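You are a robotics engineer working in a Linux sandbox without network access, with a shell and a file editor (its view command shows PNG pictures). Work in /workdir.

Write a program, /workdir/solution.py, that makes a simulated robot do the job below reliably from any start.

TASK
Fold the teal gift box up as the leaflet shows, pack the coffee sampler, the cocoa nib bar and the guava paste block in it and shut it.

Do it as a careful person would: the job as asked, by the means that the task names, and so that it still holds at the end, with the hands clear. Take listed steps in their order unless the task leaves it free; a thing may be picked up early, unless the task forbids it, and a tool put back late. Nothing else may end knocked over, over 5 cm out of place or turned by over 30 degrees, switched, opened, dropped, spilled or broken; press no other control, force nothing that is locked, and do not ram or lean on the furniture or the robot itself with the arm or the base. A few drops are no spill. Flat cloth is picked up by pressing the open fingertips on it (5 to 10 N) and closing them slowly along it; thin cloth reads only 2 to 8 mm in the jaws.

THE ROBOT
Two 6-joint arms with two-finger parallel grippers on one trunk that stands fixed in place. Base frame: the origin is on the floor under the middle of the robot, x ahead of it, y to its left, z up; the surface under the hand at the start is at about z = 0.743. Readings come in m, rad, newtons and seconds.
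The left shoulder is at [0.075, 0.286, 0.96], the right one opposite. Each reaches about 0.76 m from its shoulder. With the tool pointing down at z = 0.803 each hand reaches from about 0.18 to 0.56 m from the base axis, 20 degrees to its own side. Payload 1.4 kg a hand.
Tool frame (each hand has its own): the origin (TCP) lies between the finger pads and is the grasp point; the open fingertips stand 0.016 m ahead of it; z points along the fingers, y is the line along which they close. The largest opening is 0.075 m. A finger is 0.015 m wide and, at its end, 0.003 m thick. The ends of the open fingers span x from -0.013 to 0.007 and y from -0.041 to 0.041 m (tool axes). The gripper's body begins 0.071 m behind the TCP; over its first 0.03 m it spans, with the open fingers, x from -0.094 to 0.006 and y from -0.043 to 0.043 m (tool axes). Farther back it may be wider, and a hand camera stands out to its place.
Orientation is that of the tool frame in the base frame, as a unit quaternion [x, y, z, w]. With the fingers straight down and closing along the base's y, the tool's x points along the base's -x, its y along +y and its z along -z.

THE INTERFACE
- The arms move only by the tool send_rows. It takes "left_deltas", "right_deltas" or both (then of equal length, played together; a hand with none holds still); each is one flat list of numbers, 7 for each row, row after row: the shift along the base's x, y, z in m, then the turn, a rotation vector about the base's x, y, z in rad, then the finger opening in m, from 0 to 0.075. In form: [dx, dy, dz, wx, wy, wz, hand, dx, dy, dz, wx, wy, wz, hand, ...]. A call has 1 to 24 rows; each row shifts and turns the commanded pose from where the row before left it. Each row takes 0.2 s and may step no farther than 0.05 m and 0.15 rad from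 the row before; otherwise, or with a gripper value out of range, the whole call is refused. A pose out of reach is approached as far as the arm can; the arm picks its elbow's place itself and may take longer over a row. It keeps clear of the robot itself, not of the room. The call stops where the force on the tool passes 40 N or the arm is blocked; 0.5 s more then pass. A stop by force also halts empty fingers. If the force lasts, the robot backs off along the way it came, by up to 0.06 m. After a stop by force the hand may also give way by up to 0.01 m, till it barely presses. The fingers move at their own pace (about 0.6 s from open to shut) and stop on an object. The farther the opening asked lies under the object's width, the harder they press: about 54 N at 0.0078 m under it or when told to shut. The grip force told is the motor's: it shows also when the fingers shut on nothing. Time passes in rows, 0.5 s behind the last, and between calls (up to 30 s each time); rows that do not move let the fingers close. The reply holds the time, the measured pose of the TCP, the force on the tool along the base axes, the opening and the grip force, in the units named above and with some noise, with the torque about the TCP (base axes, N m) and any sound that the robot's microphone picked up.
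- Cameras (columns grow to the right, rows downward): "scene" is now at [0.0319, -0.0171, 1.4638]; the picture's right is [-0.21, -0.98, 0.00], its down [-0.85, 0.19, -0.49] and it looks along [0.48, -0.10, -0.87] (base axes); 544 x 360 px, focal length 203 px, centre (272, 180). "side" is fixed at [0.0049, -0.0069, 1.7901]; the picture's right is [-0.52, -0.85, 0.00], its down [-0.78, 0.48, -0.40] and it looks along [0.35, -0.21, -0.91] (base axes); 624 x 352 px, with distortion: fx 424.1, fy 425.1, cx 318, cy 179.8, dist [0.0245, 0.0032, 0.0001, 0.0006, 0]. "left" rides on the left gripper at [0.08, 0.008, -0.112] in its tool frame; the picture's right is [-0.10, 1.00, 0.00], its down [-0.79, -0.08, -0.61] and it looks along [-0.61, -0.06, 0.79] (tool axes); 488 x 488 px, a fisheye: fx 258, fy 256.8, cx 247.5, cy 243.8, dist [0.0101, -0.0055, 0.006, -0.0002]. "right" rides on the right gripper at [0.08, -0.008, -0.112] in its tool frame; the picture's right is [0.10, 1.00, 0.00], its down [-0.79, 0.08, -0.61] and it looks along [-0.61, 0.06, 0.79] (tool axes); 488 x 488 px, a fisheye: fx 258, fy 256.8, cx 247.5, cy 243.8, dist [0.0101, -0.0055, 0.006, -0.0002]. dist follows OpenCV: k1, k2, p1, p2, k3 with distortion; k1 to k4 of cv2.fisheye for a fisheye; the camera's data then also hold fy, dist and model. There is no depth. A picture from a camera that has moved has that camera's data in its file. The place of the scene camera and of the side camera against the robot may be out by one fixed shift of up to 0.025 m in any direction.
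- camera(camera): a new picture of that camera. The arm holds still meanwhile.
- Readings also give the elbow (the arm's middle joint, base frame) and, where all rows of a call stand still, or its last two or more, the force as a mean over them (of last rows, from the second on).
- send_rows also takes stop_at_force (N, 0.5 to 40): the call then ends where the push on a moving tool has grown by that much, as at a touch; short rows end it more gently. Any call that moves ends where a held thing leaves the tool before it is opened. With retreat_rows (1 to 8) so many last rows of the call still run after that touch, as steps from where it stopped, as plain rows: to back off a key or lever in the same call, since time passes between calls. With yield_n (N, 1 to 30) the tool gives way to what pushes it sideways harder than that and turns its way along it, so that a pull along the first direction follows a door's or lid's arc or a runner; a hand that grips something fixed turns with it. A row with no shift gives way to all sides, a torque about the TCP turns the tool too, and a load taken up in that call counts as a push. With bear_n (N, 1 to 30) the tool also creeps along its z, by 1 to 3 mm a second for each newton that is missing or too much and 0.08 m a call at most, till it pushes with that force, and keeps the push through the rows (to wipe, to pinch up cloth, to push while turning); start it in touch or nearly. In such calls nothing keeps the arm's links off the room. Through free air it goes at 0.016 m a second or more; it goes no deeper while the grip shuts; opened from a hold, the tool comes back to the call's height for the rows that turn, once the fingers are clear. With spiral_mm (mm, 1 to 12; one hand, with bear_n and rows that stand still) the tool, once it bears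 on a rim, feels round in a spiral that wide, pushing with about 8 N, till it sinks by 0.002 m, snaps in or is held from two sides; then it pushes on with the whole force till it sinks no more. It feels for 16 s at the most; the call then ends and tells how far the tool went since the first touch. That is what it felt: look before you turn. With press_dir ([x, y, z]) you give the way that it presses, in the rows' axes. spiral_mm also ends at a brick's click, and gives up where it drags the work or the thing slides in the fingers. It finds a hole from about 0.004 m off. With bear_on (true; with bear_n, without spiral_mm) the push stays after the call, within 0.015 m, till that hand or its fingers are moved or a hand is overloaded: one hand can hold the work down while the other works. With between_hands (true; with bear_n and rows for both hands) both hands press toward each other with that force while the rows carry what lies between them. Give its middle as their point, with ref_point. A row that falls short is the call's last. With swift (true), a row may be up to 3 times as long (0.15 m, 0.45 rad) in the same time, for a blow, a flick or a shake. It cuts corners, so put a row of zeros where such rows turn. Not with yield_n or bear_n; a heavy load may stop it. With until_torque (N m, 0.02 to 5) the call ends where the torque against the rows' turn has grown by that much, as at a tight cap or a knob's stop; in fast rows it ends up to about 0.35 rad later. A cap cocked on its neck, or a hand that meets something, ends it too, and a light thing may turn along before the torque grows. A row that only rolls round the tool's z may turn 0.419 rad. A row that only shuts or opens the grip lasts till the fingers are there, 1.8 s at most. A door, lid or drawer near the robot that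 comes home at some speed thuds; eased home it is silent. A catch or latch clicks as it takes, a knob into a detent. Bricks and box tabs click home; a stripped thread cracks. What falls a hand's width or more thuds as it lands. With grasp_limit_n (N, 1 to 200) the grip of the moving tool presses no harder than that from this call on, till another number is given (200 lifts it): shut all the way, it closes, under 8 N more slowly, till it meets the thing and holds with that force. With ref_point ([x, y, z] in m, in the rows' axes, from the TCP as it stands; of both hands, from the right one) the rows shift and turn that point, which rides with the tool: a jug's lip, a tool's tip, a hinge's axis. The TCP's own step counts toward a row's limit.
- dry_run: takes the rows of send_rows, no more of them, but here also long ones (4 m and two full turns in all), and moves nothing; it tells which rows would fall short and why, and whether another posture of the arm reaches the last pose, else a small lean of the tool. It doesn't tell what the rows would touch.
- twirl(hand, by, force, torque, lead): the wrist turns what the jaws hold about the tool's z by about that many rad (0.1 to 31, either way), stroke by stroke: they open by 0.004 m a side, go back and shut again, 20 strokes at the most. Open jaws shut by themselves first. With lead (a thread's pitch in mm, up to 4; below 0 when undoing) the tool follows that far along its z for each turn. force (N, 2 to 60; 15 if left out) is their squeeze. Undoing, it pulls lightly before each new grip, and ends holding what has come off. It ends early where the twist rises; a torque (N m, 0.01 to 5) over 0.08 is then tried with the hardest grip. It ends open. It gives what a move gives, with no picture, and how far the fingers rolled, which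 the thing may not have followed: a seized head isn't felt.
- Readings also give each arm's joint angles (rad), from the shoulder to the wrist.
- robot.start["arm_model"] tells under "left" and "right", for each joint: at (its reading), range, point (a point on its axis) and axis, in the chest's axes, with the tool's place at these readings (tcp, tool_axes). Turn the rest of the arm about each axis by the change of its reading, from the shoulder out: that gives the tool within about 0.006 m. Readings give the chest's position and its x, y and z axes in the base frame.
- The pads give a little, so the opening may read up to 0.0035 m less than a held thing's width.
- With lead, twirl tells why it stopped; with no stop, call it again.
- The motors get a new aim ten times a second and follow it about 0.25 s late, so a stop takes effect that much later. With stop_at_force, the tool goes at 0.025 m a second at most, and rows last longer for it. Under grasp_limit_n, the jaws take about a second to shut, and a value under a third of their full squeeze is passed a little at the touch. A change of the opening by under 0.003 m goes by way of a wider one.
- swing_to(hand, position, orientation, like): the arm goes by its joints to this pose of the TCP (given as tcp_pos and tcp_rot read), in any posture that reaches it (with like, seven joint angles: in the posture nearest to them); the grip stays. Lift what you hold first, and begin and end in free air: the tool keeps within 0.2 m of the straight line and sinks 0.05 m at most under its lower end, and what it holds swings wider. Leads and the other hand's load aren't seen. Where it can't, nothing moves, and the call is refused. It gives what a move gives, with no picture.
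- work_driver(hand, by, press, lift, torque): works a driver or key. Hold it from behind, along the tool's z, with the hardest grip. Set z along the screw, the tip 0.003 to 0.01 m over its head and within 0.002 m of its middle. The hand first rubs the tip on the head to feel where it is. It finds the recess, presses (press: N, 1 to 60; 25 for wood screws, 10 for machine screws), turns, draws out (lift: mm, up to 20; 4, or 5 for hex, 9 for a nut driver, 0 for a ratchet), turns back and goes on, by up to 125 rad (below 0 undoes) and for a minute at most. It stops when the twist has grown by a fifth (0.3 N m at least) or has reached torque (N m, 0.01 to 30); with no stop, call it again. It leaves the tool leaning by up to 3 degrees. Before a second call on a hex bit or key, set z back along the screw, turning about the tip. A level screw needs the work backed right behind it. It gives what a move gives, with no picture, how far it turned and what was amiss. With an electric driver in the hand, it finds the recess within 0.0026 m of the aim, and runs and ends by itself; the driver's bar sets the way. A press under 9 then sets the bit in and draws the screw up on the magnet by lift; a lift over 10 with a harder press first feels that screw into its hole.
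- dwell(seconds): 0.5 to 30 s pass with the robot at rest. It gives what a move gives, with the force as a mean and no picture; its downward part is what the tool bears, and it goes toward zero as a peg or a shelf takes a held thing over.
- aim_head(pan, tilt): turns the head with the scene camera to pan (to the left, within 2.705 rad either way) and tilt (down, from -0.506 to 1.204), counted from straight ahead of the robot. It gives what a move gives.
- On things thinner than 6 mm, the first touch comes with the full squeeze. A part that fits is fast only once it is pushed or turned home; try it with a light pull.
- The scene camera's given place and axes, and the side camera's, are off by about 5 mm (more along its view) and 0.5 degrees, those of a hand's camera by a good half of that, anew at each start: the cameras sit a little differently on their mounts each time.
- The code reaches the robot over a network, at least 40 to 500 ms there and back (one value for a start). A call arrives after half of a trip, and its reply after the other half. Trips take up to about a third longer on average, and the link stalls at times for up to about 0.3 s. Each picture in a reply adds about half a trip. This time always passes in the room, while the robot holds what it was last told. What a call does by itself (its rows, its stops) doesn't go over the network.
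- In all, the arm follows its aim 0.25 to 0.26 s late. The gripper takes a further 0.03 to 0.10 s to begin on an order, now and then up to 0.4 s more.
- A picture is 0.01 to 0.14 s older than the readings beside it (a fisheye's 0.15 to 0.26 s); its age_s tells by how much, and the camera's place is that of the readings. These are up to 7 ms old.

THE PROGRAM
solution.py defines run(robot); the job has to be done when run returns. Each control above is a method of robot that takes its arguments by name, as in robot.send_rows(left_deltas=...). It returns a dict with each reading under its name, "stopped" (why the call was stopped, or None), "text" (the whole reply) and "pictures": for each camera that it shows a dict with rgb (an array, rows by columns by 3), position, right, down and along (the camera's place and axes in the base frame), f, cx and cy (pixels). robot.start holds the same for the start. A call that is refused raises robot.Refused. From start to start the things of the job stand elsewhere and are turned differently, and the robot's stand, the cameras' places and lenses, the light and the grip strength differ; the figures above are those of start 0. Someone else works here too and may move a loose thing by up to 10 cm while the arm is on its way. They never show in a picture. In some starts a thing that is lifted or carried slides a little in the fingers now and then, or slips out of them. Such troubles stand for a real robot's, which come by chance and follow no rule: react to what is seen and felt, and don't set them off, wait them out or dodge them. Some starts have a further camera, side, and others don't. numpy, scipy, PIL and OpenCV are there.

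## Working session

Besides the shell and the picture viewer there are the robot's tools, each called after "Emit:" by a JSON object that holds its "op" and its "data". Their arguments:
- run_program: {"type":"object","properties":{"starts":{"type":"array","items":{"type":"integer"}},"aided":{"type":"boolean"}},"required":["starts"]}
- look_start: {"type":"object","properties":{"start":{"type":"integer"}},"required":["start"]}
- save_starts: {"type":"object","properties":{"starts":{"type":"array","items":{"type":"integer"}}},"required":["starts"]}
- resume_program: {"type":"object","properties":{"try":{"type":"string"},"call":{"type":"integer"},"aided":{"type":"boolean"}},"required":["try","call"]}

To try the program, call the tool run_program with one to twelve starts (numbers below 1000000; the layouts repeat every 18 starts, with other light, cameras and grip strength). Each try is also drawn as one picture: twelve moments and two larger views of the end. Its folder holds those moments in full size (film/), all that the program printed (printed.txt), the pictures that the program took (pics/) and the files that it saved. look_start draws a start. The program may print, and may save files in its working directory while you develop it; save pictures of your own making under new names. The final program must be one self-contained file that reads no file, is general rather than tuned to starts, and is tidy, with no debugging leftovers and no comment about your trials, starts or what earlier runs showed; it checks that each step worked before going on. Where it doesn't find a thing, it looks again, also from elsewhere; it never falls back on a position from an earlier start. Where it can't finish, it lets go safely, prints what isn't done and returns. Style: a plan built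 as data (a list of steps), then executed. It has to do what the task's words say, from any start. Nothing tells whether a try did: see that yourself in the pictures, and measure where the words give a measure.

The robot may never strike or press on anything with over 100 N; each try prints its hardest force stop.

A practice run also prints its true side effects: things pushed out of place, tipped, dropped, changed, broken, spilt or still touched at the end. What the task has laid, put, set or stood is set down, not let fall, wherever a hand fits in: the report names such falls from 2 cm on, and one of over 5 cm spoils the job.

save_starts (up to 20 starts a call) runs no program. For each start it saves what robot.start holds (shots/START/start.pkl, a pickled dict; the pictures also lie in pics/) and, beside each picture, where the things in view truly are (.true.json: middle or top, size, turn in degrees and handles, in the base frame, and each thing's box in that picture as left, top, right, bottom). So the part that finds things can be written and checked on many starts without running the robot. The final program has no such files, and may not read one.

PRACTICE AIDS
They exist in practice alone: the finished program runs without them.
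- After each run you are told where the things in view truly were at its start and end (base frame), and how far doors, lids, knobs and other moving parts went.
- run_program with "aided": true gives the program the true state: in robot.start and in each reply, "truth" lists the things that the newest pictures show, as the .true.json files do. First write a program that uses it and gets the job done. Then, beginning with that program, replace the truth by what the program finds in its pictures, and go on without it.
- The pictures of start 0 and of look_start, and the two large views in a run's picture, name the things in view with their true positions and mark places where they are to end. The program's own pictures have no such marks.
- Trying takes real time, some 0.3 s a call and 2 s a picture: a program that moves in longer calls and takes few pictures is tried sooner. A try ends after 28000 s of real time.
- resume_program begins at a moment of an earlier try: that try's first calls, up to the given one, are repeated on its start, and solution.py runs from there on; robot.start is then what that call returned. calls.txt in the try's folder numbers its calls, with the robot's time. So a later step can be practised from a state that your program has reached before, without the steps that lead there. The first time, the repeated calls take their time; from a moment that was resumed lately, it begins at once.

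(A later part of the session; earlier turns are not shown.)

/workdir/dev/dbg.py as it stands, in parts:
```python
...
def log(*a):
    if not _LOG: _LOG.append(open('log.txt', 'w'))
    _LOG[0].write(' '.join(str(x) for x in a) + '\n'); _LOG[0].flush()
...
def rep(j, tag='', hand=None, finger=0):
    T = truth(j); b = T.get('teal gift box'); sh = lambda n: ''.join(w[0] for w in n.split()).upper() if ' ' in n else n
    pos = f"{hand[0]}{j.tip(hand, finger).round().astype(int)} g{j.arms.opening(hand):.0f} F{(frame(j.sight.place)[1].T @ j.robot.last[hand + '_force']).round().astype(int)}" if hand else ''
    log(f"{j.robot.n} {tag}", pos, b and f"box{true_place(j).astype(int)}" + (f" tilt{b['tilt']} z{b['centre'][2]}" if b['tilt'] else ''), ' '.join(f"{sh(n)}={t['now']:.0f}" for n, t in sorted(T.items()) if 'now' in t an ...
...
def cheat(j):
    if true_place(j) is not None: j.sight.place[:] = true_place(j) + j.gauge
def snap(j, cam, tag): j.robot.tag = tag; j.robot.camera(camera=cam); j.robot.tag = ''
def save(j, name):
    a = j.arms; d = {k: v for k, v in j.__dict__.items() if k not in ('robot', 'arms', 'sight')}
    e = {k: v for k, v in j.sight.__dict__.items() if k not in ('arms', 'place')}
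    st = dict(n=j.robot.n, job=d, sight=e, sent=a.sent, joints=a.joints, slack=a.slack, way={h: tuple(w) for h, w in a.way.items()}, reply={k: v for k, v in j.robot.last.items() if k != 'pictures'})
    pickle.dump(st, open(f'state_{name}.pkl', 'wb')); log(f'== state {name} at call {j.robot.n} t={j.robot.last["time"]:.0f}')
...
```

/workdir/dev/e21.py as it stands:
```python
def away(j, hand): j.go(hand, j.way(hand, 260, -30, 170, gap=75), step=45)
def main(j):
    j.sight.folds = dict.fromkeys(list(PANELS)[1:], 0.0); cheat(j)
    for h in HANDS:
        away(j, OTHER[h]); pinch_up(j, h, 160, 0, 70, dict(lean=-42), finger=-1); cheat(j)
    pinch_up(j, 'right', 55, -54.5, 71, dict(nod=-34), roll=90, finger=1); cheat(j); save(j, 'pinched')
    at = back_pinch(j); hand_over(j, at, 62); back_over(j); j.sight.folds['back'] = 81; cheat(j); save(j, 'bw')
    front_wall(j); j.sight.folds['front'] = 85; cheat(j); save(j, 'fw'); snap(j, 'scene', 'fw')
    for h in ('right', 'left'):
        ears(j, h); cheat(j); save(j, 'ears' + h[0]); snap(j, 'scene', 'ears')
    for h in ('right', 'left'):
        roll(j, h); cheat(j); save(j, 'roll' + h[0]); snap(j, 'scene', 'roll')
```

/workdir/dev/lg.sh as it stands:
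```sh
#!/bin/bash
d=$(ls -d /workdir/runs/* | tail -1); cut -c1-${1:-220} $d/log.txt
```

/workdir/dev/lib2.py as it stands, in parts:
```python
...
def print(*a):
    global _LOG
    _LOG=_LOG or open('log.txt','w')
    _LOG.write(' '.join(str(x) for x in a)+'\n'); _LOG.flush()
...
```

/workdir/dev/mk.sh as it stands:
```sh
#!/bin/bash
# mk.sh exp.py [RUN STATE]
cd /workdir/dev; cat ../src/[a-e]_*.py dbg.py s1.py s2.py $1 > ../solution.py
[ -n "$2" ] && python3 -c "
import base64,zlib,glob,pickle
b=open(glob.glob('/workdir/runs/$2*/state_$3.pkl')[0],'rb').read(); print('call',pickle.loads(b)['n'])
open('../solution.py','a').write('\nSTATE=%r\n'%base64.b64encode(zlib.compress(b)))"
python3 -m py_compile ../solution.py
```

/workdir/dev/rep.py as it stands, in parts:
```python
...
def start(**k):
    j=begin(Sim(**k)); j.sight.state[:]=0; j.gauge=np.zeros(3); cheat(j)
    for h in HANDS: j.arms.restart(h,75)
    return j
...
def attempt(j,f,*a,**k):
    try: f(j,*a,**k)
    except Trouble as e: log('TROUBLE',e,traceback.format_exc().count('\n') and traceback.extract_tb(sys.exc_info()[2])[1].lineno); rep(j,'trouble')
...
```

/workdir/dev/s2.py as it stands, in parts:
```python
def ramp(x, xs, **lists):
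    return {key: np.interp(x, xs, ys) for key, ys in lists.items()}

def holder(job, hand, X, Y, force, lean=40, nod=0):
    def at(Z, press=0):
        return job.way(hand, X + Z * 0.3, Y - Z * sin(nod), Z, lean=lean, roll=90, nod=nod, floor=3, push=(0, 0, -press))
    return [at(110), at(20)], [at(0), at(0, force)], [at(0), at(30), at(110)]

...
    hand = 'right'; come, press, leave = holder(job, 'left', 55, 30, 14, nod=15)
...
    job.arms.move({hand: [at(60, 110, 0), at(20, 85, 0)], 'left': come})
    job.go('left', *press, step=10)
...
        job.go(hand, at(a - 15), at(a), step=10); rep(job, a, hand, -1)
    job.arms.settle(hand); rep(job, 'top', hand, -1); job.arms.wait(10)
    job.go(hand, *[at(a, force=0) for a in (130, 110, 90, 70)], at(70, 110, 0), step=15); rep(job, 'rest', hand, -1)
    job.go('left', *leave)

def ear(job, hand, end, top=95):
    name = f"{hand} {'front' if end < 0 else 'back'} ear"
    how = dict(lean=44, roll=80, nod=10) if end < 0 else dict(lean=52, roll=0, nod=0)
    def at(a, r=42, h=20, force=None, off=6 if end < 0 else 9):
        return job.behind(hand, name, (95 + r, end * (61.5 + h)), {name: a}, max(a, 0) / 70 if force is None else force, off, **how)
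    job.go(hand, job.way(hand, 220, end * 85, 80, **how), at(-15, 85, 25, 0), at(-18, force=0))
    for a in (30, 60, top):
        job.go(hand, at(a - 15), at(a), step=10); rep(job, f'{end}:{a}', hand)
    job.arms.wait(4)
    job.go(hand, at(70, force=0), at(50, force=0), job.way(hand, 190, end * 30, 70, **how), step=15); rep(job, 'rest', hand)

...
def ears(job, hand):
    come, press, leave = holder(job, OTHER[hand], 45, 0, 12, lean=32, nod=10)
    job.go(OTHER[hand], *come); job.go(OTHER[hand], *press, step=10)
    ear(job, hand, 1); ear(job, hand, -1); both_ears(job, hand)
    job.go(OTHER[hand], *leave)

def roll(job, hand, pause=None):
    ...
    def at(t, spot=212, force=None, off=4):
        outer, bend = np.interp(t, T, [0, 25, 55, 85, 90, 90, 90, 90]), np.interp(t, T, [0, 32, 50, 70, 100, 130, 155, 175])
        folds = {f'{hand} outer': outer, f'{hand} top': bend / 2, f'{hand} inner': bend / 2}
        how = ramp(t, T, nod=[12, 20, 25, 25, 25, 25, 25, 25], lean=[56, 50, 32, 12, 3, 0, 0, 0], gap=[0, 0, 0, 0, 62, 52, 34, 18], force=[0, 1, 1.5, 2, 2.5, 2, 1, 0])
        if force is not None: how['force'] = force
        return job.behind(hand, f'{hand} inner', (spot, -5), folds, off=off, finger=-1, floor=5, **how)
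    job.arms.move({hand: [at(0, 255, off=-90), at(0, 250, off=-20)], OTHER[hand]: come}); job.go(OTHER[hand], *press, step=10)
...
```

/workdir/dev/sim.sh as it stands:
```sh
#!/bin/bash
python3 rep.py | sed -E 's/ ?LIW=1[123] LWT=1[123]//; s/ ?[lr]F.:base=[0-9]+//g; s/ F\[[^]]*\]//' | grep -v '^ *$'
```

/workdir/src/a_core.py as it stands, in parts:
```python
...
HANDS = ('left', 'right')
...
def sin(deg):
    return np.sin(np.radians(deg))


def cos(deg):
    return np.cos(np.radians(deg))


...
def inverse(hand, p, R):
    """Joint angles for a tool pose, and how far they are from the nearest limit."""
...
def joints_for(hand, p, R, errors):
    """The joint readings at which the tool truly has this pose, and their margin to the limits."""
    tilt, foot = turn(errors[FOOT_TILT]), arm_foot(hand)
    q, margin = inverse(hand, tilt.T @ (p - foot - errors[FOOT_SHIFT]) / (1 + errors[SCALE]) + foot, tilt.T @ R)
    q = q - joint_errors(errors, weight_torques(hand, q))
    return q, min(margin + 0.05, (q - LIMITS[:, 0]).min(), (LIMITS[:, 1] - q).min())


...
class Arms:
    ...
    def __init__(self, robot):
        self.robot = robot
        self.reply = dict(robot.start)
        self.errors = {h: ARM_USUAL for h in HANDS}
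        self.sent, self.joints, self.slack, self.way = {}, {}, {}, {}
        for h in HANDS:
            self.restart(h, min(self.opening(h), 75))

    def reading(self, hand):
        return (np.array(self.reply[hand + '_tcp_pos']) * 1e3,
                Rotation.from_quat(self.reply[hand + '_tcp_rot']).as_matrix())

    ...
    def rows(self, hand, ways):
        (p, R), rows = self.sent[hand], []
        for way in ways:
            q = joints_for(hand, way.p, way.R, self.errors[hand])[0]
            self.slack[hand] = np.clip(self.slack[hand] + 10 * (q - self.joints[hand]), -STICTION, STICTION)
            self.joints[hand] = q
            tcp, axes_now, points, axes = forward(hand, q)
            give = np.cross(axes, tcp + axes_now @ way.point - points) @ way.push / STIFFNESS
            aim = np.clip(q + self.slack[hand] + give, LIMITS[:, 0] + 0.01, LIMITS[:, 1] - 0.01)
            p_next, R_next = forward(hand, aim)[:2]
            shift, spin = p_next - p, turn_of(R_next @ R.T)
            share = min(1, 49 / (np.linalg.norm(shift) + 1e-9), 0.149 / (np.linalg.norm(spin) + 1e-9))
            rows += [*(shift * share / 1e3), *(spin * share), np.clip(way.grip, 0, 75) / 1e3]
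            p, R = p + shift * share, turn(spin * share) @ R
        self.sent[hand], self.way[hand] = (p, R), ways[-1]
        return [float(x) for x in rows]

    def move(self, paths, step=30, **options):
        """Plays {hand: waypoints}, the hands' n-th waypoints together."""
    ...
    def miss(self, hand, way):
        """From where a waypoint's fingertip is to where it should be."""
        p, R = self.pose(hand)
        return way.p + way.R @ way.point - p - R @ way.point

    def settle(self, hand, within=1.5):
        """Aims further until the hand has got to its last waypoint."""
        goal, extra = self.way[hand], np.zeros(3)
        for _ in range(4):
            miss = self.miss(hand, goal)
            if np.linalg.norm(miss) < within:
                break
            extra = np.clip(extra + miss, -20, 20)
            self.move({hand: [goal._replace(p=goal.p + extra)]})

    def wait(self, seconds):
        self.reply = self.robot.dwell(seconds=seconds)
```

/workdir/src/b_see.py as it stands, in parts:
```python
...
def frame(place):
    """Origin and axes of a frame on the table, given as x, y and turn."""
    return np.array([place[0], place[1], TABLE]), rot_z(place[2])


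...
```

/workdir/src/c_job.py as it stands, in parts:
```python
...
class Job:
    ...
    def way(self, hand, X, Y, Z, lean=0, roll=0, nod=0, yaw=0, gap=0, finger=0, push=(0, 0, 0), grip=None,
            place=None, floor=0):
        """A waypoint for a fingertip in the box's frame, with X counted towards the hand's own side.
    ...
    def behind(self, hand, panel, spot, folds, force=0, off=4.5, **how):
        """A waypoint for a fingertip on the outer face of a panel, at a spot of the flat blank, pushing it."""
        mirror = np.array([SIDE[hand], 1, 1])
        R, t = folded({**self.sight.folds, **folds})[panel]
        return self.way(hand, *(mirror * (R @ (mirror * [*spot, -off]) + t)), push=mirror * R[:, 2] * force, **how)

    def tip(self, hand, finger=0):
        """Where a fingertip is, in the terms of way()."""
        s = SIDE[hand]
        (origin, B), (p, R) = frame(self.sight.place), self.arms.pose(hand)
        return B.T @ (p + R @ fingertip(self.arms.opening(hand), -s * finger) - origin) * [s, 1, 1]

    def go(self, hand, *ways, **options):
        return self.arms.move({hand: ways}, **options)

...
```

```bash
cd /workdir/dev && python3 - <<'EOF'
s=open('s2.py').read()
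a=s.index('def front_wall(job'); b=s.index('def ear(job')
new='''def front_wall(job, top=149):
    hand = 'right'; come, press, leave = holder(job, 'left', 55, 30, 14, nod=15)
    def at(a, r=50, force=None, off=2, inward=0):
        w = job.behind(hand, 'front', (55, -61.5 - r), {'front': a}, a / 35 if force is None else force, off, lean=25, roll=90, finger=-1, floor=6, **ramp(a, [25, 60, 120], nod=[30, 22, 0], gap=[60, 55, 40]))
        return w._replace(push=w.push + frame(job.sight.place)[1] @ [0, inward * cos(a), -inward * sin(a) * 0])
    job.arms.move({hand: [at(60, 110, 0), at(20, 85, 0)], 'left': come})
    job.go('left', *press, step=10)
    job.go(hand, at(4, 78, 0), step=10); job.arms.settle(hand); rep(job, 'before', hand, -1)
    job.go(hand, at(4, 58, 0, inward=2), step=10); rep(job, 'under', hand, -1)
    job.go(hand, at(15, 56, inward=2), at(30, 54, inward=2), step=10); rep(job, 30, hand, -1)
    for a in (60, 90, 120, top):
        job.go(hand, at(a - 15), at(a), step=10); rep(job, a, hand, -1)
    job.arms.settle(hand); rep(job, 'top', hand, -1); job.arms.wait(10)
    job.go(hand, *[at(a, force=0) for a in (130, 110, 90, 70)], at(70, 110, 0), step=15); rep(job, 'rest', hand, -1)
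    job.go('left', *leave)

'''
s=s[:a]+new+s[b:]
s=s.replace("off=off, finger=-1, floor=2, **how)","off=off, finger=-1, floor=5, **how)")
open('s2.py','w').write(s)
EOF
cat > e22.py <<'EOF'
def main(j):
    front_wall(j); j.sight.folds['front'] = 85; cheat(j); save(j, 'fw'); snap(j, 'scene', 'fw')
    for h in ('right', 'left'):
        ears(j, h); cheat(j); save(j, 'ears' + h[0]); snap(j, 'scene', 'ears')
    for h in ('right', 'left'):
        roll(j, h); cheat(j); save(j, 'roll' + h[0]); snap(j, 'scene', 'roll')
EOF
./mk.sh e22.py 030 bw
```

```text
call 64
```

Emit:
{"op": "resume_program", "data": {"try": "030_start4", "call": 64, "aided": true}}

```text
start 4: the program ran to its end; ended at 194 s after 21 calls; force stops 0; side effects: giftbox is still touched; picture: runs/032_start4/film.png
truly, at the start (base frame, m): teal gift box middle [0.388, -0.04, 0.744], turned -82.0 degrees; coffee sampler middle [0.506, 0.228, 0.753], turned -143.0 degrees; teal gift box inside top [0.392, -0.039, 0.746], turned -82.0 degrees; cocoa nib bar middle [0.626, 0.323, 0.751], turned -95.0 degrees; guava paste block middle [0.291, -0.434, 0.751], turned -54.0 degrees; teal gift box right front ear middle [0.313, -0.174, 0.744], turned to -0.0 degrees (shut 90.0, open 0.0); teal gift box front wall middle [0.295, -0.052, 0.744], turned to 0.0 degrees (shut 90.0, open 0.0); teal gift box right outer wall middle [0.406, -0.169, 0.744], turned to -0.0 degrees (shut 90.0, open 0.0); teal gift box right wall top middle [0.411, -0.205, 0.744], turned to 0.0 degrees (shut 90.0, open 0.0); teal gift box right inner wall middle [0.416, -0.24, 0.744], turned to 0.0 degrees (shut 90.0, open 0.0); teal gift box right back ear middle [0.497, -0.148, 0.744], turned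 to 0.0 degrees (shut 90.0, open 0.0); teal gift box left front ear middle [0.28, 0.069, 0.744], turned to -0.0 degrees (shut 90.0, open 0.0); teal gift box back wall middle [0.482, -0.026, 0.744], turned to -0.0 degrees (shut 90.0, open 0.0); teal gift box left outer wall middle [0.37, 0.09, 0.745], turned to 0.0 degrees (shut 90.0, open 0.0); teal gift box left wall top middle [0.365, 0.126, 0.745], turned to 0.0 degrees (shut 90.0, open 0.0); teal gift box left back ear middle [0.463, 0.095, 0.744], turned to 0.0 degrees (shut 90.0, open 0.0)
truly, at the end (base frame, m): teal gift box middle [0.412, -0.012, 0.744], turned -84.0 degrees; coffee sampler middle [0.506, 0.228, 0.753], turned -143.0 degrees; teal gift box inside top [0.416, -0.012, 0.746], turned -84.0 degrees; cocoa nib bar middle [0.626, 0.323, 0.751], turned -95.0 degrees; guava paste block middle [0.291, -0.434, 0.751], turned -54.0 degrees; teal gift box left outer wall middle [0.399, 0.118, 0.745], turned to 0.2 degrees (shut 90.0, open 0.0); teal gift box back wall middle [0.48, -0.006, 0.776], turned to 76.8 degrees (shut 90.0, open 0.0); teal gift box left back ear middle [0.468, 0.116, 0.775], turned to -0.2 degrees (shut 90.0, open 0.0); teal gift box left wall top middle [0.395, 0.154, 0.745], turned to 0.8 degrees (shut 90.0, open 0.0); teal gift box front wall middle [0.319, -0.022, 0.752], turned to 13.8 degrees (shut 90.0, open 0.0); teal gift box left front ear middle [0.308, 0.1, 0.752], turned to 0.4 degrees (shut 90.0, open 0.0); teal gift box right front ear middle [0.332, -0.143, 0.752], turned to 0.0 degrees (shut 90.0, open 0.0); teal gift box left inner wall middle [0.392, 0.187, 0.755], turned to 17.0 degrees (shut 90.0, open 0.0); teal gift box left lid wing middle [0.489,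 0.107, 0.867], turned to 1.2 degrees (shut 90.0, open 0.0); teal gift box lid middle [0.5, -0.004, 0.866], turned to 0.9 degrees (shut 90.0, open 0.0); teal gift box right outer wall middle [0.424, -0.143, 0.744], turned to -0.0 degrees (shut 90.0, open 0.0)
truly, parts that move: teal gift box right front ear turns from 90 (shut) to 0 (open) degrees: -0 at the start, -0 to -0 on the way, 0 at the end; teal gift box front wall turns from 90 (shut) to 0 (open) degrees: 0 at the start, 0 to 26.1 on the way, 13.8 at the end; teal gift box right outer wall turns from 90 (shut) to 0 (open) degrees: -0 at the start, -0 to 0.7 on the way, -0 at the end; teal gift box right wall top turns from 90 (shut) to 0 (open) degrees: 0 at the start, 0 to 0.8 on the way, 0.7 at the end; teal gift box right inner wall turns from 90 (shut) to 0 (open) degrees: 0 at the start, 0 to 16.5 on the way, 16.5 at the end; teal gift box right back ear turns from 90 (shut) to 0 (open) degrees: 0 at the start, 0 to 0.8 on the way, 0.8 at the end; teal gift box left front ear turns from 90 (shut) to 0 (open) degrees: -0 at the start, -0 to 0.4 on the way, 0.4 at the end; teal gift box back wall turns from 90 (shut) to 0 (open) degrees: -0 at the start, -0 to 79.7 on the way, 76.8 at the end
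```

```bash
cd /workdir/dev && ./lg.sh 150
```

```text
68 before r[  54 -139   10] g60 F[-3 -2 -1] box[400  -7 -90] BW=80 FW=12 LIW=17
69 under r[  54 -118   10] g60 F[ 2 -4  2] box[401  -7 -89] BW=79 FW=13 LIW=17
70 30 r[  59 -108   26] g59 F[ 1 -2 -6] box[405  -9 -87] BW=78 FW=26 LIW=17
71 60 r[ 50 -77  50] g55 F[ 0 -3 -2] box[410 -11 -84] BW=77 FW=14 LIW=17
72 90 r[ 50 -44  59] g48 F[ 2 -5  0] box[410 -11 -84] BW=77 FW=14 LIW=17
73 120 r[ 53 -16  48] g40 F[ 2 -5  2] box[410 -11 -84] BW=77 FW=14
74 149 r[58 -7 24] g40 F[ 2 -5  2] box[410 -11 -84] BW=77 FW=14
76 top r[ 55 -20  28] g40 F[ 1  1 -4] box[410 -11 -84] BW=77 FW=14
78 rest r[  55 -100  105] g52 F[ 1  0 -3] box[410 -11 -84] BW=77 FW=14 LIW=17
== state fw at call 79 t=187
EXC Trouble('the right hand cannot reach') ['main:717', 'ears:693', 'ear:675', 'go:488', 'move:216']
82 exc l[47 -2  7] g0 F[-4 -4 16] box[412 -12 -84] BW=77 FW=14 LIW=17
   other finger [47.5 -2.1  7.4]
83 exc r[  36 -115  106] g52 F[ 0  1 -3] box[412 -12 -84] BW=77 FW=14 LIW=17
   other finger [ 41.5 -65.6 122.1]
end t= 191.7
```

```bash
cd /workdir/dev && cat > ../src/d_steps.py <<'EOF'


def pinch_up(job, hand, X, Y, span, rise, hold=0, **how):
    """Starts a flat flap: one fingertip holds the card behind the crease, the other takes the flap's edge along."""
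    def at(Z, press=0, share=0, gap=75, grip=75):
        tilt = {key: -np.sign(value) * 2.3 * (share == 0) + value * share for key, value in rise.items()}
        return job.way(hand, X, Y, Z, gap=gap, grip=grip, push=(0, 0, -press), floor=-9, **how, **tilt)

    job.go(hand, at(90), at(20))
    job.go(hand, at(9), step=10)
    job.arms.settle(hand)
    job.go(hand, at(-1), at(-1), at(3, 22), step=10)
    rep(job, 'land', hand, how['finger'])  #D
    job.go(hand, at(3, 22, 0, span, 0), at(3, 22, 0, span, 0), grasp_limit_n=15)
    rep(job, 'shut', hand, how['finger'])  #D
    job.go(hand, at(3, 22, 1, span, 0))
    rep(job, 'risen', hand, how['finger'])  #D
    if hold:
        job.arms.wait(hold)
    job.go(hand, at(4, 5, 1, span), at(6, 0, 0.9), at(12, 0, 0.5), at(50, 0, 0.3))
    rep(job, 'rest', hand, how['finger'])  #D
EOF
python3 - <<'EOF'
s=open('../src/a_core.py').read()
s=s.replace("self.sent, self.joints, self.slack, self.way = {}, {}, {}, {}","self.sent, self.joints, self.slack, self.way = {}, {}, {}, {}\n        self.trim = {h: np.zeros(3) for h in HANDS}")
s=s.replace("""        for way in ways:
            q = joints_for(hand, way.p, way.R, self.errors[hand])[0]
""","""        for way in ways:
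            self.trim[hand] *= np.exp(-np.linalg.norm(way.p - self.way[hand].p) / 150)
            self.way[hand] = way
            q = joints_for(hand, way.p + self.trim[hand], way.R, self.errors[hand])[0]
""")
s=s.replace("self.sent[hand], self.way[hand] = (p, R), ways[-1]","self.sent[hand] = (p, R)")
a=s.index("    def settle("); b=s.index("    def wait(")
s=s[:a]+'''    def settle(self, *hands, within=1.5):
        """Aims further until the hands have got to their last waypoints."""
        for _ in range(3):
            misses = {h: self.miss(h, self.way[h]) for h in hands}
            if max(map(np.linalg.norm, misses.values())) < within:
                break
            for h in hands:
                self.trim[h] = np.clip(self.trim[h] + misses[h], -15, 15)
            self.move({h: [self.way[h]] for h in hands})

'''+s[b:]
open('../src/a_core.py','w').write(s)
s=open('s2.py').read()
a=s.index('def holder(job'); b=s.index('def ear(job')
new='''def holder(job, hand, X, Y, force, lean=40, nod=0):
    def at(Z, press=0, floor=3):
        return job.way(hand, X + max(Z, 0) * 0.3, Y - max(Z, 0) * sin(nod), Z, lean=lean, roll=90, nod=nod, floor=floor, push=(0, 0, -press))
    return [at(110), at(20)], [at(-9, 0, -1), at(-9, 0, -1), at(0, force)], [at(0), at(30), at(110)]

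def front_wall(job, top=149):
    hand = 'right'; come, press, leave = holder(job, 'left', 55, 20, 18, lean=32, nod=15)
    def at(a, r=50, force=None, off=2):
        return job.behind(hand, 'front', (55, -61.5 - r), {'front': a}, a / 45 if force is None else force, off, lean=25, roll=90, finger=-1, floor=7, **ramp(a, [25, 60, 120], nod=[30, 22, 0], gap=[60, 55, 40]))
    job.arms.move({hand: [at(60, 110, 0), at(20, 85, 0)], 'left': come})
    job.go('left', *press, step=10)
    job.go(hand, at(8, 72, 0), at(10, 50, 0), step=10); job.arms.settle(hand); rep(job, 'under', hand, -1)
    for a in (40, 65, 90, 120, top):
        job.go(hand, at(a - 15), at(a), step=10); rep(job, a, hand, -1)
    job.arms.settle(hand); rep(job, 'top', hand, -1); job.arms.wait(10)
    job.go(hand, *[at(a, force=0) for a in (130, 110, 90, 70)], at(70, 110, 0), step=15); rep(job, 'rest', hand, -1)
    job.go('left', *leave)

'''
s=s[:a]+new+s[b:]
s=s.replace("job.go(hand, job.way(hand, 220, end * 85, 80, **how)","job.go(hand, job.way(hand, 220, end * 60, 100, **how)")
open('s2.py','w').write(s)
s=open('e21.py').read()
s=s.replace("    pinch_up(j, 'right', 55, -54.5, 71, dict(nod=-34), roll=90, finger=1); cheat(j); save(j, 'pinched')","    pinch_up(j, 'right', 55, -54.5, 71, dict(nod=-32), roll=90, finger=1); cheat(j)\n    pinch_up(j, 'right', 55, -53.5, 68, dict(nod=-32), 6, roll=90, finger=1); cheat(j); save(j, 'pinched')")
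open('e21.py','w').write(s)
EOF
./sim.sh <<'EOF' | grep -v '^  ' | cut -c1-150 | grep -E "rest|TROUB|troub|grip|both|risen|under"
exec(open('s1.py').read()+open('s2.py').read()+open('e21.py').read())
j=start(place=(370,-21,-84),mu=(.6,.9,.35))
attempt(j,main)
for lean in (52,45):
  for p in ((220,60,100),(220,85,80),(185,85,28),(135,80,22)): print(lean,p,round(joints_for('right',*j.way('right',*p,lean=lean,place=(412,-12,-84))[:2],j.arms.errors['right'])[1],2))
EOF
```

```text
6 risen l[163   1   3] g62 box[370 -22 -84] LIW=47
7 rest l[160   0  50] g75 box[371 -24 -83] LIW=19
13 risen r[163   1   4] g62 box[371 -22 -83] LIW=19 RIW=47
14 rest r[160   0  50] g75 box[371 -20 -84] LIW=19 RIW=19
19 risen r[ 53 -59   4] g62 box[374 -18 -83] FW=34 LIW=19 RIW=19
20 rest r[ 55 -55  50] g75 box[375 -19 -83] FW=12 LIW=19 RIW=19
25 risen r[ 54 -59   4] g61 box[378 -17 -83] FW=46 LIW=19 RIW=19
27 rest r[ 55 -54  50] g75 box[381 -17 -83] FW=25 LIW=19 RIW=19
31 risen r[117  59   5] g59 box[377 -18 -82] BW=57 FW=25 LIW=19 lid=-2 RBE=2 RIW=19
33 grip l[133  77  42] g3 box[375 -19 -82] BW=60 FW=25 LIW=19 RBE=3 RIW=19
37 both r[133  61  47] g3 box[378 -19 -82] BW=86 FW=25 LIW=19 RIW=19 ROW=-2
44 rest r[203  65  57] g50 box[400  -1 -90] BW=78 FW=25 LIW=19 RIW=19
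47 under r[  55 -111   10] g60 box[400  -1 -90] BW=78 FW=25 LIW=19 RIW=19
57 rest r[ 54 -96 102] g52 box[401  -1 -89] BW=78 FW=88 LIW=19 RIW=19
66 rest r[190  30  70] g-3 box[400   0 -89] BW=78 FW=88 LIW=19 RBE=48 RIW=19
72 rest r[190 -30  70] g-3 box[399   0 -89] BW=78 FW=88 LIW=19 RBE=48 RFE=51 RIW=19
83 rest2 r[148  -2  99] g10 box[399   1 -89] BW=78 FW=88 LIW=19 RBE=88 RFE=90 RIW=19
92 rest l[190  30  70] g-3 box[399   1 -89] BW=79 FW=88 LBE=48 LIW=19 RBE=88 RFE=90 RIW=19
98 rest l[190 -30  70] g-3 box[399   1 -89] BW=79 FW=88 LBE=48 LFE=53 LIW=19 RBE=88 RFE=90 RIW=19
109 rest2 l[148  -1 100] g10 box[399   0 -89] BW=79 FW=88 LBE=88 LFE=91 LIW=19 RBE=88 RFE=90 RIW=19
113 under r[214  -4   6] g-3 box[399   0 -89] BW=79 FW=88 LBE=88 LFE=91 LIW=19 RBE=88 RFE=90 RIW=21 RWT=2
122 rest r[ 81 -39 100] g30 box[398   3 -89] BW=79 FW=88 LBE=88 LFE=91 LIW=19 RBE=88 RFE=90 RIW=53 ROW=50 RWT=41
126 under l[214  -4   6] g-3 box[399   3 -89] BW=79 FW=88 LBE=88 LFE=91 LIW=21 LWT=2 RBE=88 RFE=90 RIW=66 ROW=40 RWT=53
135 rest l[ 81 -39 100] g30 box[397   3 -89] BW=79 FW=88 LBE=88 LFE=91 LIW=54 LOW=50 LWT=40 RBE=88 RFE=90 RIW=63 ROW=41 RWT=51
```

```bash
cd /workdir/dev && ./sim.sh <<'EOF'
j=start()
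for pl in ((412,-12,-84),(400,0,-90),(400,0,-96),(360,0,-90)):
 for lean,roll,nod in ((52,0,0),(45,0,0),(52,20,0),(52,0,10)):
  print(pl,lean,roll,nod,[float(round(joints_for('right',*j.way('right',*p,lean=lean,roll=roll,nod=nod,place=pl)[:2],j.arms.errors['right'])[1],2)) for p in ((220,60,100),(220,85,80),(185,85,28),(135,80,22),(100,20,22))])
EOF
./mk.sh e21.py 020 cal
```

```text
(412, -12, -84) 52 0 0 [0.04, -0.16, 0.21, 0.49, 0.63]
(412, -12, -84) 45 0 0 [0.14, -0.02, 0.31, 0.52, 0.75]
(412, -12, -84) 52 20 0 [0.06, -0.16, 0.26, 0.51, 0.63]
(412, -12, -84) 52 0 10 [0.34, 0.29, 0.57, 0.62, 0.63]
(400, 0, -90) 52 0 0 [0.42, 0.39, 0.63, 0.63, 0.64]
(400, 0, -90) 45 0 0 [0.46, 0.43, 0.67, 0.75, 0.77]
(400, 0, -90) 52 20 0 [0.43, 0.4, 0.63, 0.63, 0.64]
(400, 0, -90) 52 0 10 [0.62, 0.62, 0.62, 0.64, 0.67]
(400, 0, -96) 52 0 0 [0.63, 0.63, 0.63, 0.64, 0.66]
(400, 0, -96) 45 0 0 [0.65, 0.65, 0.75, 0.76, 0.79]
(400, 0, -96) 52 20 0 [0.63, 0.63, 0.63, 0.64, 0.67]
(400, 0, -96) 52 0 10 [0.62, 0.62, 0.63, 0.66, 0.71]
(360, 0, -90) 52 0 0 [0.52, 0.52, 0.63, 0.63, 0.64]
(360, 0, -90) 45 0 0 [0.57, 0.56, 0.75, 0.75, 0.77]
(360, 0, -90) 52 20 0 [0.53, 0.52, 0.63, 0.63, 0.65]
(360, 0, -90) 52 0 10 [0.62, 0.62, 0.62, 0.64, 0.67]
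call 28
```

Emit:
{"op": "resume_program", "data": {"try": "020_start4", "call": 28, "aided": true}}

```text
start 4: the program ran to its end; ended at 218 s after 66 calls; force stops 0; side effects: giftbox is still touched; picture: runs/033_start4/film.png
truly, at the start (base frame, m): teal gift box middle [0.388, -0.04, 0.744], turned -82.0 degrees; coffee sampler middle [0.506, 0.228, 0.753], turned -143.0 degrees; teal gift box inside top [0.392, -0.039, 0.746], turned -82.0 degrees; cocoa nib bar middle [0.626, 0.323, 0.751], turned -95.0 degrees; guava paste block middle [0.291, -0.434, 0.751], turned -54.0 degrees; teal gift box right front ear middle [0.313, -0.174, 0.744], turned to -0.0 degrees (shut 90.0, open 0.0); teal gift box front wall middle [0.295, -0.052, 0.744], turned to 0.0 degrees (shut 90.0, open 0.0); teal gift box right outer wall middle [0.406, -0.169, 0.744], turned to -0.0 degrees (shut 90.0, open 0.0); teal gift box right wall top middle [0.411, -0.205, 0.744], turned to 0.0 degrees (shut 90.0, open 0.0); teal gift box right inner wall middle [0.416, -0.24, 0.744], turned to 0.0 degrees (shut 90.0, open 0.0); teal gift box right back ear middle [0.497, -0.148, 0.744], turned to 0.0 degrees (shut 90.0, open 0.0); teal gift box left front ear middle [0.28, 0.069, 0.744], turned to -0.0 degrees (shut 90.0, open 0.0); teal gift box back wall middle [0.482, -0.026, 0.744], turned to -0.0 degrees (shut 90.0, open 0.0); teal gift box left outer wall middle [0.37, 0.09, 0.745], turned to 0.0 degrees (shut 90.0, open 0.0); teal gift box left wall top middle [0.365, 0.126, 0.745], turned to 0.0 degrees (shut 90.0, open 0.0); teal gift box left back ear middle [0.463, 0.095, 0.744], turned to 0.0 degrees (shut 90.0, open 0.0)
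truly, at the end (base frame, m): teal gift box middle [0.447, -0.005, 0.744], turned -66.0 degrees; coffee sampler middle [0.506, 0.228, 0.753], turned -143.0 degrees; teal gift box inside top [0.451, -0.003, 0.746], turned -66.0 degrees; cocoa nib bar middle [0.626, 0.323, 0.751], turned -95.0 degrees; guava paste block middle [0.291, -0.434, 0.751], turned -54.0 degrees; teal gift box left outer wall middle [0.393, 0.115, 0.744], turned to 0.0 degrees (shut 90.0, open 0.0); teal gift box back wall middle [0.512, 0.024, 0.776], turned to 74.2 degrees (shut 90.0, open 0.0); teal gift box left back ear middle [0.461, 0.136, 0.774], turned to -0.9 degrees (shut 90.0, open 0.0); teal gift box front wall middle [0.364, -0.042, 0.757], turned to 22.5 degrees (shut 90.0, open 0.0); teal gift box left wall top middle [0.378, 0.147, 0.745], turned to 0.6 degrees (shut 90.0, open 0.0); teal gift box left front ear middle [0.315, 0.07, 0.757], turned to 0.5 degrees (shut 90.0, open 0.0); teal gift box left inner wall middle [0.364, 0.178, 0.754], turned to 16.7 degrees (shut 90.0, open 0.0); teal gift box left lid wing middle [0.488, 0.136, 0.866], turned to 1.1 degrees (shut 90.0, open 0.0); teal gift box lid middle [0.534, 0.035, 0.865], turned to 0.4 degrees (shut 90.0, open 0.0); teal gift box right front ear middle [0.416, -0.153, 0.756], turned to 0.0 degrees (shut 90.0, open 0.0); teal gift box right outer wall middle [0.502, -0.124, 0.745], turned to 0.2 degrees (shut 90.0, open 0.0)
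truly, parts that move: teal gift box right front ear turns from 90 (shut) to 0 (open) degrees: -0 at the start, -0 to -0 on the way, 0 at the end; teal gift box front wall turns from 90 (shut) to 0 (open) degrees: 0 at the start, 0 to 46.2 on the way, 22.5 at the end; teal gift box right outer wall turns from 90 (shut) to 0 (open) degrees: -0 at the start, -3 to 0.3 on the way, 0.2 at the end; teal gift box right wall top turns from 90 (shut) to 0 (open) degrees: 0 at the start, 0 to 4.4 on the way, 0.7 at the end; teal gift box right inner wall turns from 90 (shut) to 0 (open) degrees: 0 at the start, 0 to 42.7 on the way, 16.3 at the end; teal gift box right back ear turns from 90 (shut) to 0 (open) degrees: 0 at the start, -1.6 to 12 on the way, 1.2 at the end; teal gift box left front ear turns from 90 (shut) to 0 (open) degrees: -0 at the start, -0 to 0.5 on the way, 0.5 at the end; teal gift box back wall turns from 90 (shut) to 0 (open) degrees: -0 at the start, -0.1 to 85.2 on the way, 74.2 at the end
```

```bash
cd /workdir/dev && ./lg.sh 130 | sed -E 's/ F\[[^]]*\]//; s/ [LR]IW=1[5-8]//g'
```

```text
32 land l[164   0   2] g75 box[370 -21 -84] 
33 shut l[164  -1   2] g69 box[370 -20 -84] 
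34 risen l[162  -2   3] g64 box[370 -20 -84] LIW=43 LWT=5
35 rest l[160  -1  48] g75 box[370 -22 -84]
39 land r[163   0   1] g75 box[370 -22 -84]
40 shut r[164   0   0] g68 box[370 -24 -84]
41 risen r[161  -1   1] g63 box[370 -24 -84] RIW=43 RWT=4
42 rest r[160   0  49] g75 box[369 -23 -84]
45 land r[ 55 -58   1] g75 box[369 -23 -84]
46 shut r[ 57 -58   1] g70 box[369 -23 -84]
47 risen r[ 56 -60   1] g59 box[370 -22 -84] FW=11
48 rest r[ 55 -54  50] g74 box[369 -22 -84] FW=11
51 land r[ 55 -56   1] g75 box[369 -22 -84] FW=11
52 shut r[ 57 -55   1] g71 box[369 -22 -84] FW=12
53 risen r[ 56 -58   1] g62 box[372 -21 -84] FW=46
55 rest r[ 56 -52  50] g75 box[372 -21 -84] FW=20
== state pinched at call 55 t=118
57 land r[115  55   2] g74 box[372 -21 -84]
58 shut r[114  64   0] g63 box[374 -22 -84]
59 risen r[114  60   5] g57 box[370 -23 -84] BW=52 RBE=12
60 in l[133  80  38] g75 box[370 -23 -84] BW=52 RBE=12
62 grip l[133  75  39] g3 box[366 -24 -82] BW=55 LBE=-2 RBE=11
63 let go l[132  74  40] g2 box[367 -24 -83] tilt1 z0.746 BW=58 ROW=-2
64 88 l[131  56  48] g2 box[365 -25 -84] tilt2 z0.748 BW=84 ROW=-2
66 both r[133  61  45] g2 box[369 -26 -83] tilt2 z0.748 BW=85 RBE=2 ROW=-2
67 moved r[135  61  45] g2 box[396 -10 -88] tilt2 z0.748 BW=85 LBE=-2 RBE=3 ROW=-2
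68 120 r[133  41  42] g2 box[396  -7 -89] tilt2 z0.748 LBE=-2 LOW=2 RBE=3 ROW=-2
69 135 r[133  32  36] g2 box[395  -6 -90] tilt2 z0.748 LBE=-2 RBE=2 ROW=-3
70 146 r[134  27  36] g3 box[396  -5 -92] tilt5 z0.75 LBE=-2
73 back r[135  65  45] g2 box[400  -7 -89] tilt2 z0.748 BW=84
74 rest r[202  65  58] g50 box[400  -7 -89]
== state bw at call 74 t=171
77 under r[  55 -112    9] g60 box[403  -9 -89] BW=78 FW=20
78 40 r[  56 -105   28] g58 box[403  -9 -89] BW=78 FW=36
79 65 r[ 63 -94  38] g54 box[408 -11 -86] BW=78 FW=44
80 90 r[ 69 -78  42] g48 box[419 -11 -80] BW=76 FW=46
81 120 r[ 73 -60  39] g40 box[432  -9 -73] BW=75 FW=44
82 149 r[ 79 -57  24] g41 box[440  -5 -69] BW=75 FW=28
85 top r[ 77 -49  29] g40 box[444  -3 -67] BW=74 FW=31
87 rest r[ 49 -93 108] g53 box[445  -2 -66] BW=74 FW=22
== state fw at call 88 t=210
EXC Trouble('the right hand cannot reach') ['main:698', 'ears:667', 'ear:649', 'go:491', 'move:219']
91 exc l[45  0  8] g0 box[447  -5 -66] BW=74 FW=22
   other finger [44.5  0.   8.2]
92 exc r[  -6 -147  108] g53 box[447  -5 -66] BW=74 FW=22
   other finger [  13.4 -101.1  124.7]
end t= 215.2
```

```bash
cd /workdir/dev && ./lg.sh 130 | sed -n '/state bw/,$p' | sed -E 's/ [LR]IW=1[5-8]//g'; python3 v.py - 3 1 3-7
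```

```text
== state bw at call 74 t=171
77 under r[  55 -112    9] g60 F[ 1 -3  2] box[403  -9 -89] BW=78 FW=20
78 40 r[  56 -105   28] g58 F[ 0 -1 -4] box[403  -9 -89] BW=78 FW=36
79 65 r[ 63 -94  38] g54 F[ 3 -7  0] box[408 -11 -86] BW=78 FW=44
80 90 r[ 69 -78  42] g48 F[  6 -10   0] box[419 -11 -80] BW=76 FW=46
81 120 r[ 73 -60  39] g40 F[  5 -12   1] box[432  -9 -73] BW=75 FW=44
82 149 r[ 79 -57  24] g41 F[  7 -14   6] box[440  -5 -69] BW=75 FW=28
85 top r[ 77 -49  29] g40 F[ 6 -9  1] box[444  -3 -67] BW=74 FW=31
87 rest r[ 49 -93 108] g53 F[ 0  0 -3] box[445  -2 -66] BW=74 FW=22
== state fw at call 88 t=210
EXC Trouble('the right hand cannot reach') ['main:698', 'ears:667', 'ear:649', 'go:491', 'move:219']
91 exc l[45  0  8] g0 F[1 0 8] box[447  -5 -66] BW=74 FW=22
   other finger [44.5  0.   8.2]
92 exc r[  -6 -147  108] g53 F[ 1  0 -3] box[447  -5 -66] BW=74 FW=22
   other finger [  13.4 -101.1  124.7]
end t= 215.2
```

View /workdir/pics/a.png

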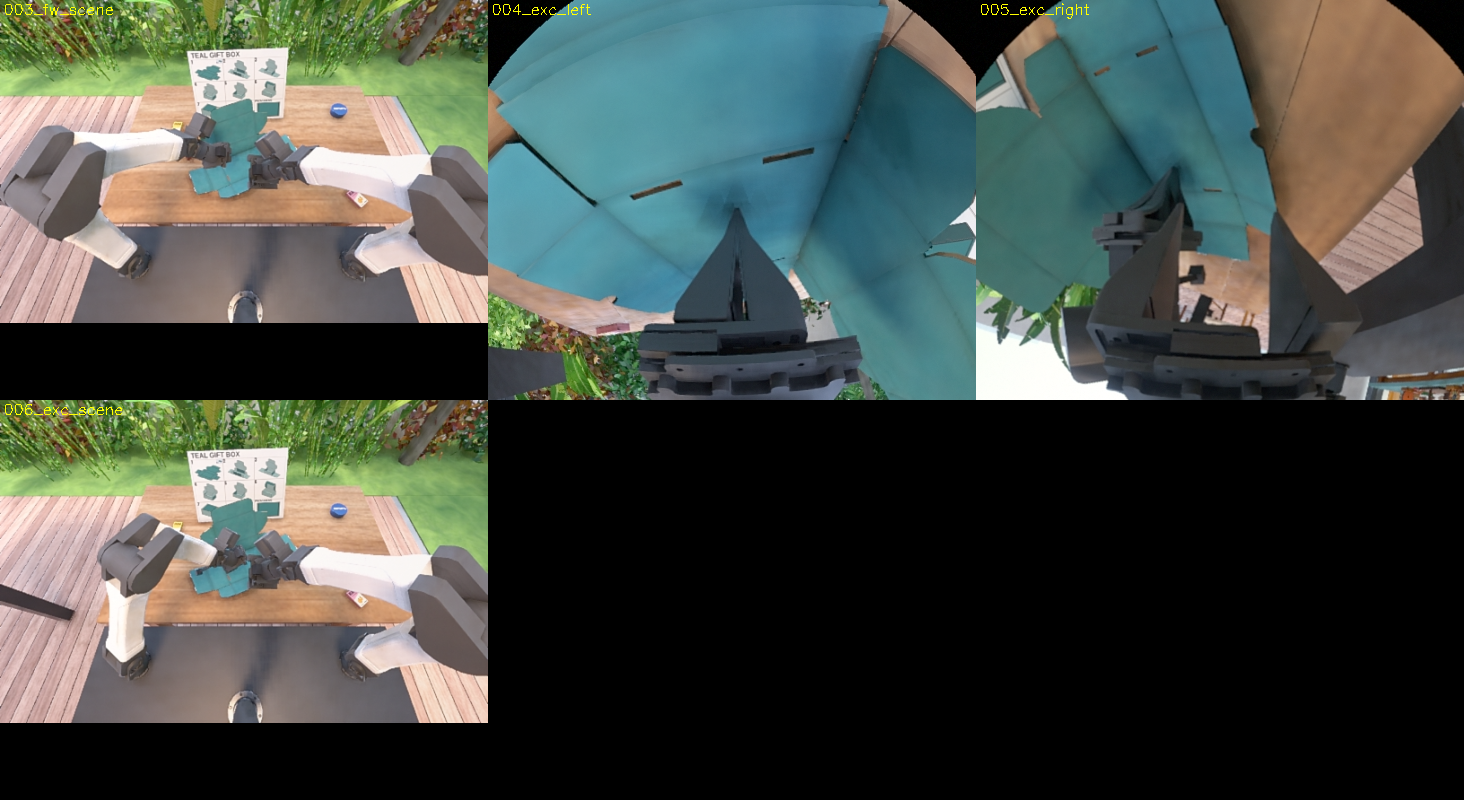

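```bash
cd /workdir/dev && cat > e22.py <<'EOF'
def main(job):
    j = job; hand = 'right'; come, press, leave = holder(job, 'left', 55, 20, 18, lean=32, nod=15)
    def at(a, r=50, force=None, off=2):
        return job.behind(hand, 'front', (55, -61.5 - r), {'front': a}, a / 45 if force is None else force, off, lean=25, roll=90, finger=-1, floor=7, **ramp(a, [25, 60, 120], nod=[30, 22, 0], gap=[60, 55, 40]))
    job.arms.move({hand: [at(60, 110, 0), at(20, 85, 0)], 'left': come})
    job.go('left', *press, step=10)
    job.go(hand, at(8, 72, 0), at(10, 50, 0), step=10); job.arms.settle(hand); rep(job, 'under', hand, -1); save(j, 'under'); snap(j, hand, 'under')
    for a in (25, 35, 45, 52, 60, 68, 76):
        job.go(hand, at(a), step=10); rep(job, a, hand, -1); B = frame(j.sight.place)[1]
        dq = inverse(hand, *j.arms.sent[hand])[0] - inverse(hand, *j.arms.reading(hand))[0]
        log('    miss', B.T @ job.arms.miss(hand, at(a)), 'dq', dq * 1e3, 'holder', j.tip('left'), B.T @ j.robot.last['left_force'])
        if a in (45, 60, 76): snap(j, hand, str(a)); snap(j, 'left', str(a))
EOF
./mk.sh e22.py 033 bw
```

```text
call 74
```

Emit:
{"op": "resume_program", "data": {"try": "033_start4", "call": 74, "aided": true}}

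```text
start 4: the program ran to its end; ended at 197 s after 17 calls; force stops 0; side effects: giftbox is still touched; giftbox front is still touched; picture: runs/034_start4/film.png
truly, at the start (base frame, m): teal gift box middle [0.388, -0.04, 0.744], turned -82.0 degrees; coffee sampler middle [0.506, 0.228, 0.753], turned -143.0 degrees; teal gift box inside top [0.392, -0.039, 0.746], turned -82.0 degrees; cocoa nib bar middle [0.626, 0.323, 0.751], turned -95.0 degrees; guava paste block middle [0.291, -0.434, 0.751], turned -54.0 degrees; teal gift box right front ear middle [0.313, -0.174, 0.744], turned to -0.0 degrees (shut 90.0, open 0.0); teal gift box front wall middle [0.295, -0.052, 0.744], turned to 0.0 degrees (shut 90.0, open 0.0); teal gift box right outer wall middle [0.406, -0.169, 0.744], turned to -0.0 degrees (shut 90.0, open 0.0); teal gift box right wall top middle [0.411, -0.205, 0.744], turned to 0.0 degrees (shut 90.0, open 0.0); teal gift box right inner wall middle [0.416, -0.24, 0.744], turned to 0.0 degrees (shut 90.0, open 0.0); teal gift box right back ear middle [0.497, -0.148, 0.744], turned to 0.0 degrees (shut 90.0, open 0.0); teal gift box left front ear middle [0.28, 0.069, 0.744], turned to -0.0 degrees (shut 90.0, open 0.0); teal gift box back wall middle [0.482, -0.026, 0.744], turned to -0.0 degrees (shut 90.0, open 0.0); teal gift box left outer wall middle [0.37, 0.09, 0.745], turned to 0.0 degrees (shut 90.0, open 0.0); teal gift box left wall top middle [0.365, 0.126, 0.745], turned to 0.0 degrees (shut 90.0, open 0.0); teal gift box left back ear middle [0.463, 0.095, 0.744], turned to 0.0 degrees (shut 90.0, open 0.0)
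truly, at the end (base frame, m): teal gift box middle [0.413, -0.011, 0.744], turned -83.0 degrees; coffee sampler middle [0.506, 0.228, 0.753], turned -143.0 degrees; teal gift box inside top [0.417, -0.011, 0.746], turned -83.0 degrees; cocoa nib bar middle [0.626, 0.323, 0.751], turned -95.0 degrees; guava paste block middle [0.291, -0.434, 0.751], turned -54.0 degrees; teal gift box left outer wall middle [0.398, 0.119, 0.745], turned to 0.3 degrees (shut 90.0, open 0.0); teal gift box right front ear middle [0.344, -0.142, 0.767], turned to 0.0 degrees (shut 90.0, open 0.0); teal gift box front wall middle [0.329, -0.021, 0.767], turned to 44.9 degrees (shut 90.0, open 0.0); teal gift box left back ear middle [0.467, 0.118, 0.775], turned to -0.9 degrees (shut 90.0, open 0.0); teal gift box back wall middle [0.481, -0.003, 0.776], turned to 77.0 degrees (shut 90.0, open 0.0); teal gift box left wall top middle [0.394, 0.155, 0.745], turned to 0.7 degrees (shut 90.0, open 0.0); teal gift box left front ear middle [0.316, 0.101, 0.767], turned to 0.5 degrees (shut 90.0, open 0.0); teal gift box right outer wall middle [0.428, -0.141, 0.745], turned to 0.0 degrees (shut 90.0, open 0.0); teal gift box left inner wall middle [0.39, 0.188, 0.755], turned to 16.7 degrees (shut 90.0, open 0.0); teal gift box left lid wing middle [0.488, 0.109, 0.867], turned to 1.1 degrees (shut 90.0, open 0.0); teal gift box lid middle [0.501, -0.001, 0.866], turned to 0.7 degrees (shut 90.0, open 0.0)
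truly, parts that move: teal gift box right front ear turns from 90 (shut) to 0 (open) degrees: -0 at the start, -0 to -0 on the way, 0 at the end; teal gift box front wall turns from 90 (shut) to 0 (open) degrees: 0 at the start, 0 to 45.9 on the way, 44.9 at the end; teal gift box right outer wall turns from 90 (shut) to 0 (open) degrees: -0 at the start, -3 to 0.3 on the way, 0 at the end; teal gift box right wall top turns from 90 (shut) to 0 (open) degrees: 0 at the start, 0 to 4.4 on the way, 0.7 at the end; teal gift box right inner wall turns from 90 (shut) to 0 (open) degrees: 0 at the start, 0 to 42.7 on the way, 16.3 at the end; teal gift box right back ear turns from 90 (shut) to 0 (open) degrees: 0 at the start, -1.6 to 12 on the way, 1.3 at the end; teal gift box left front ear turns from 90 (shut) to 0 (open) degrees: -0 at the start, -0 to 0.5 on the way, 0.5 at the end; teal gift box back wall turns from 90 (shut) to 0 (open) degrees: -0 at the start, -0.1 to 85.2 on the way, 77 at the end
```

```bash
cd /workdir/dev && ./lg.sh 160 | sed -E 's/ [LR]IW=1[5-8]//g'; python3 v.py - 3 1 2-7
```

```text
77 under r[  55 -112    9] g60 F[ 1 -3  2] box[403  -9 -89] BW=78 FW=20
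== state under at call 77 t=179
79 25 r[  55 -109   19] g60 F[ 0 -2 -5] box[403  -9 -89] BW=78 FW=28
    miss [-0.2  1.1  1.6] dq [ -1.5 -19.4  -5.1 -14.6   6.9  -4.8] holder [57.2 20.6  6.1] [-0.4 -0.3 14.1]
80 35 r[  56 -107   25] g59 F[-1 -2 -5] box[403  -9 -89] BW=78 FW=33
    miss [-0.6  3.3  2.9] dq [ -6.3 -21.9 -12.1 -14.7   8.8  -8.2] holder [57.2 20.7  6.1] [-0.5 -0.6 14.7]
81 45 r[  56 -103   31] g57 F[ 0 -3 -4] box[404  -9 -89] BW=78 FW=38
    miss [-1.5  4.7  4.2] dq [ -6.1 -25.6 -12.3 -26.7  15.2  -9.3] holder [57.2 20.8  6.1] [-0.7  0.3 12.6]
84 52 r[  58 -101   34] g56 F[ 0 -3 -5] box[405 -10 -88] BW=78 FW=40
    miss [-3.2  6.8  5.5] dq [-11.4 -24.9 -20.  -30.2   8.3 -13.2] holder [57.2 21.1  6.1] [ 0.6 -1.1 13.5]
85 60 r[ 61 -96  37] g55 F[ 1 -6 -1] box[407 -10 -87] BW=78 FW=43
    miss [-6.1  8.   7. ] dq [-10.6  -2.3 -22.9 -41.9   4.8 -15.2] holder [57.2 21.4  6.2] [ 0.6  0.2 12.7]
88 68 r[ 63 -92  38] g54 F[ 2 -7 -1] box[410 -11 -85] BW=77 FW=44
    miss [-8.2  9.9  8.6] dq [ -8.   -6.8 -21.2 -58.8  10.5 -11.5] holder [56.9 22.4  6.4] [ 1.2 -0.2 12.9]
89 76 r[ 66 -87  41] g51 F[ 3 -7  0] box[413 -11 -83] BW=77 FW=45
    miss [-10.7  11.4   9. ] dq [ -8.5  -6.6 -21.  -74.7   5.4 -13.9] holder [57.1 23.   6.2] [-0.8 -0.3 13. ]
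end t= 195.6
```

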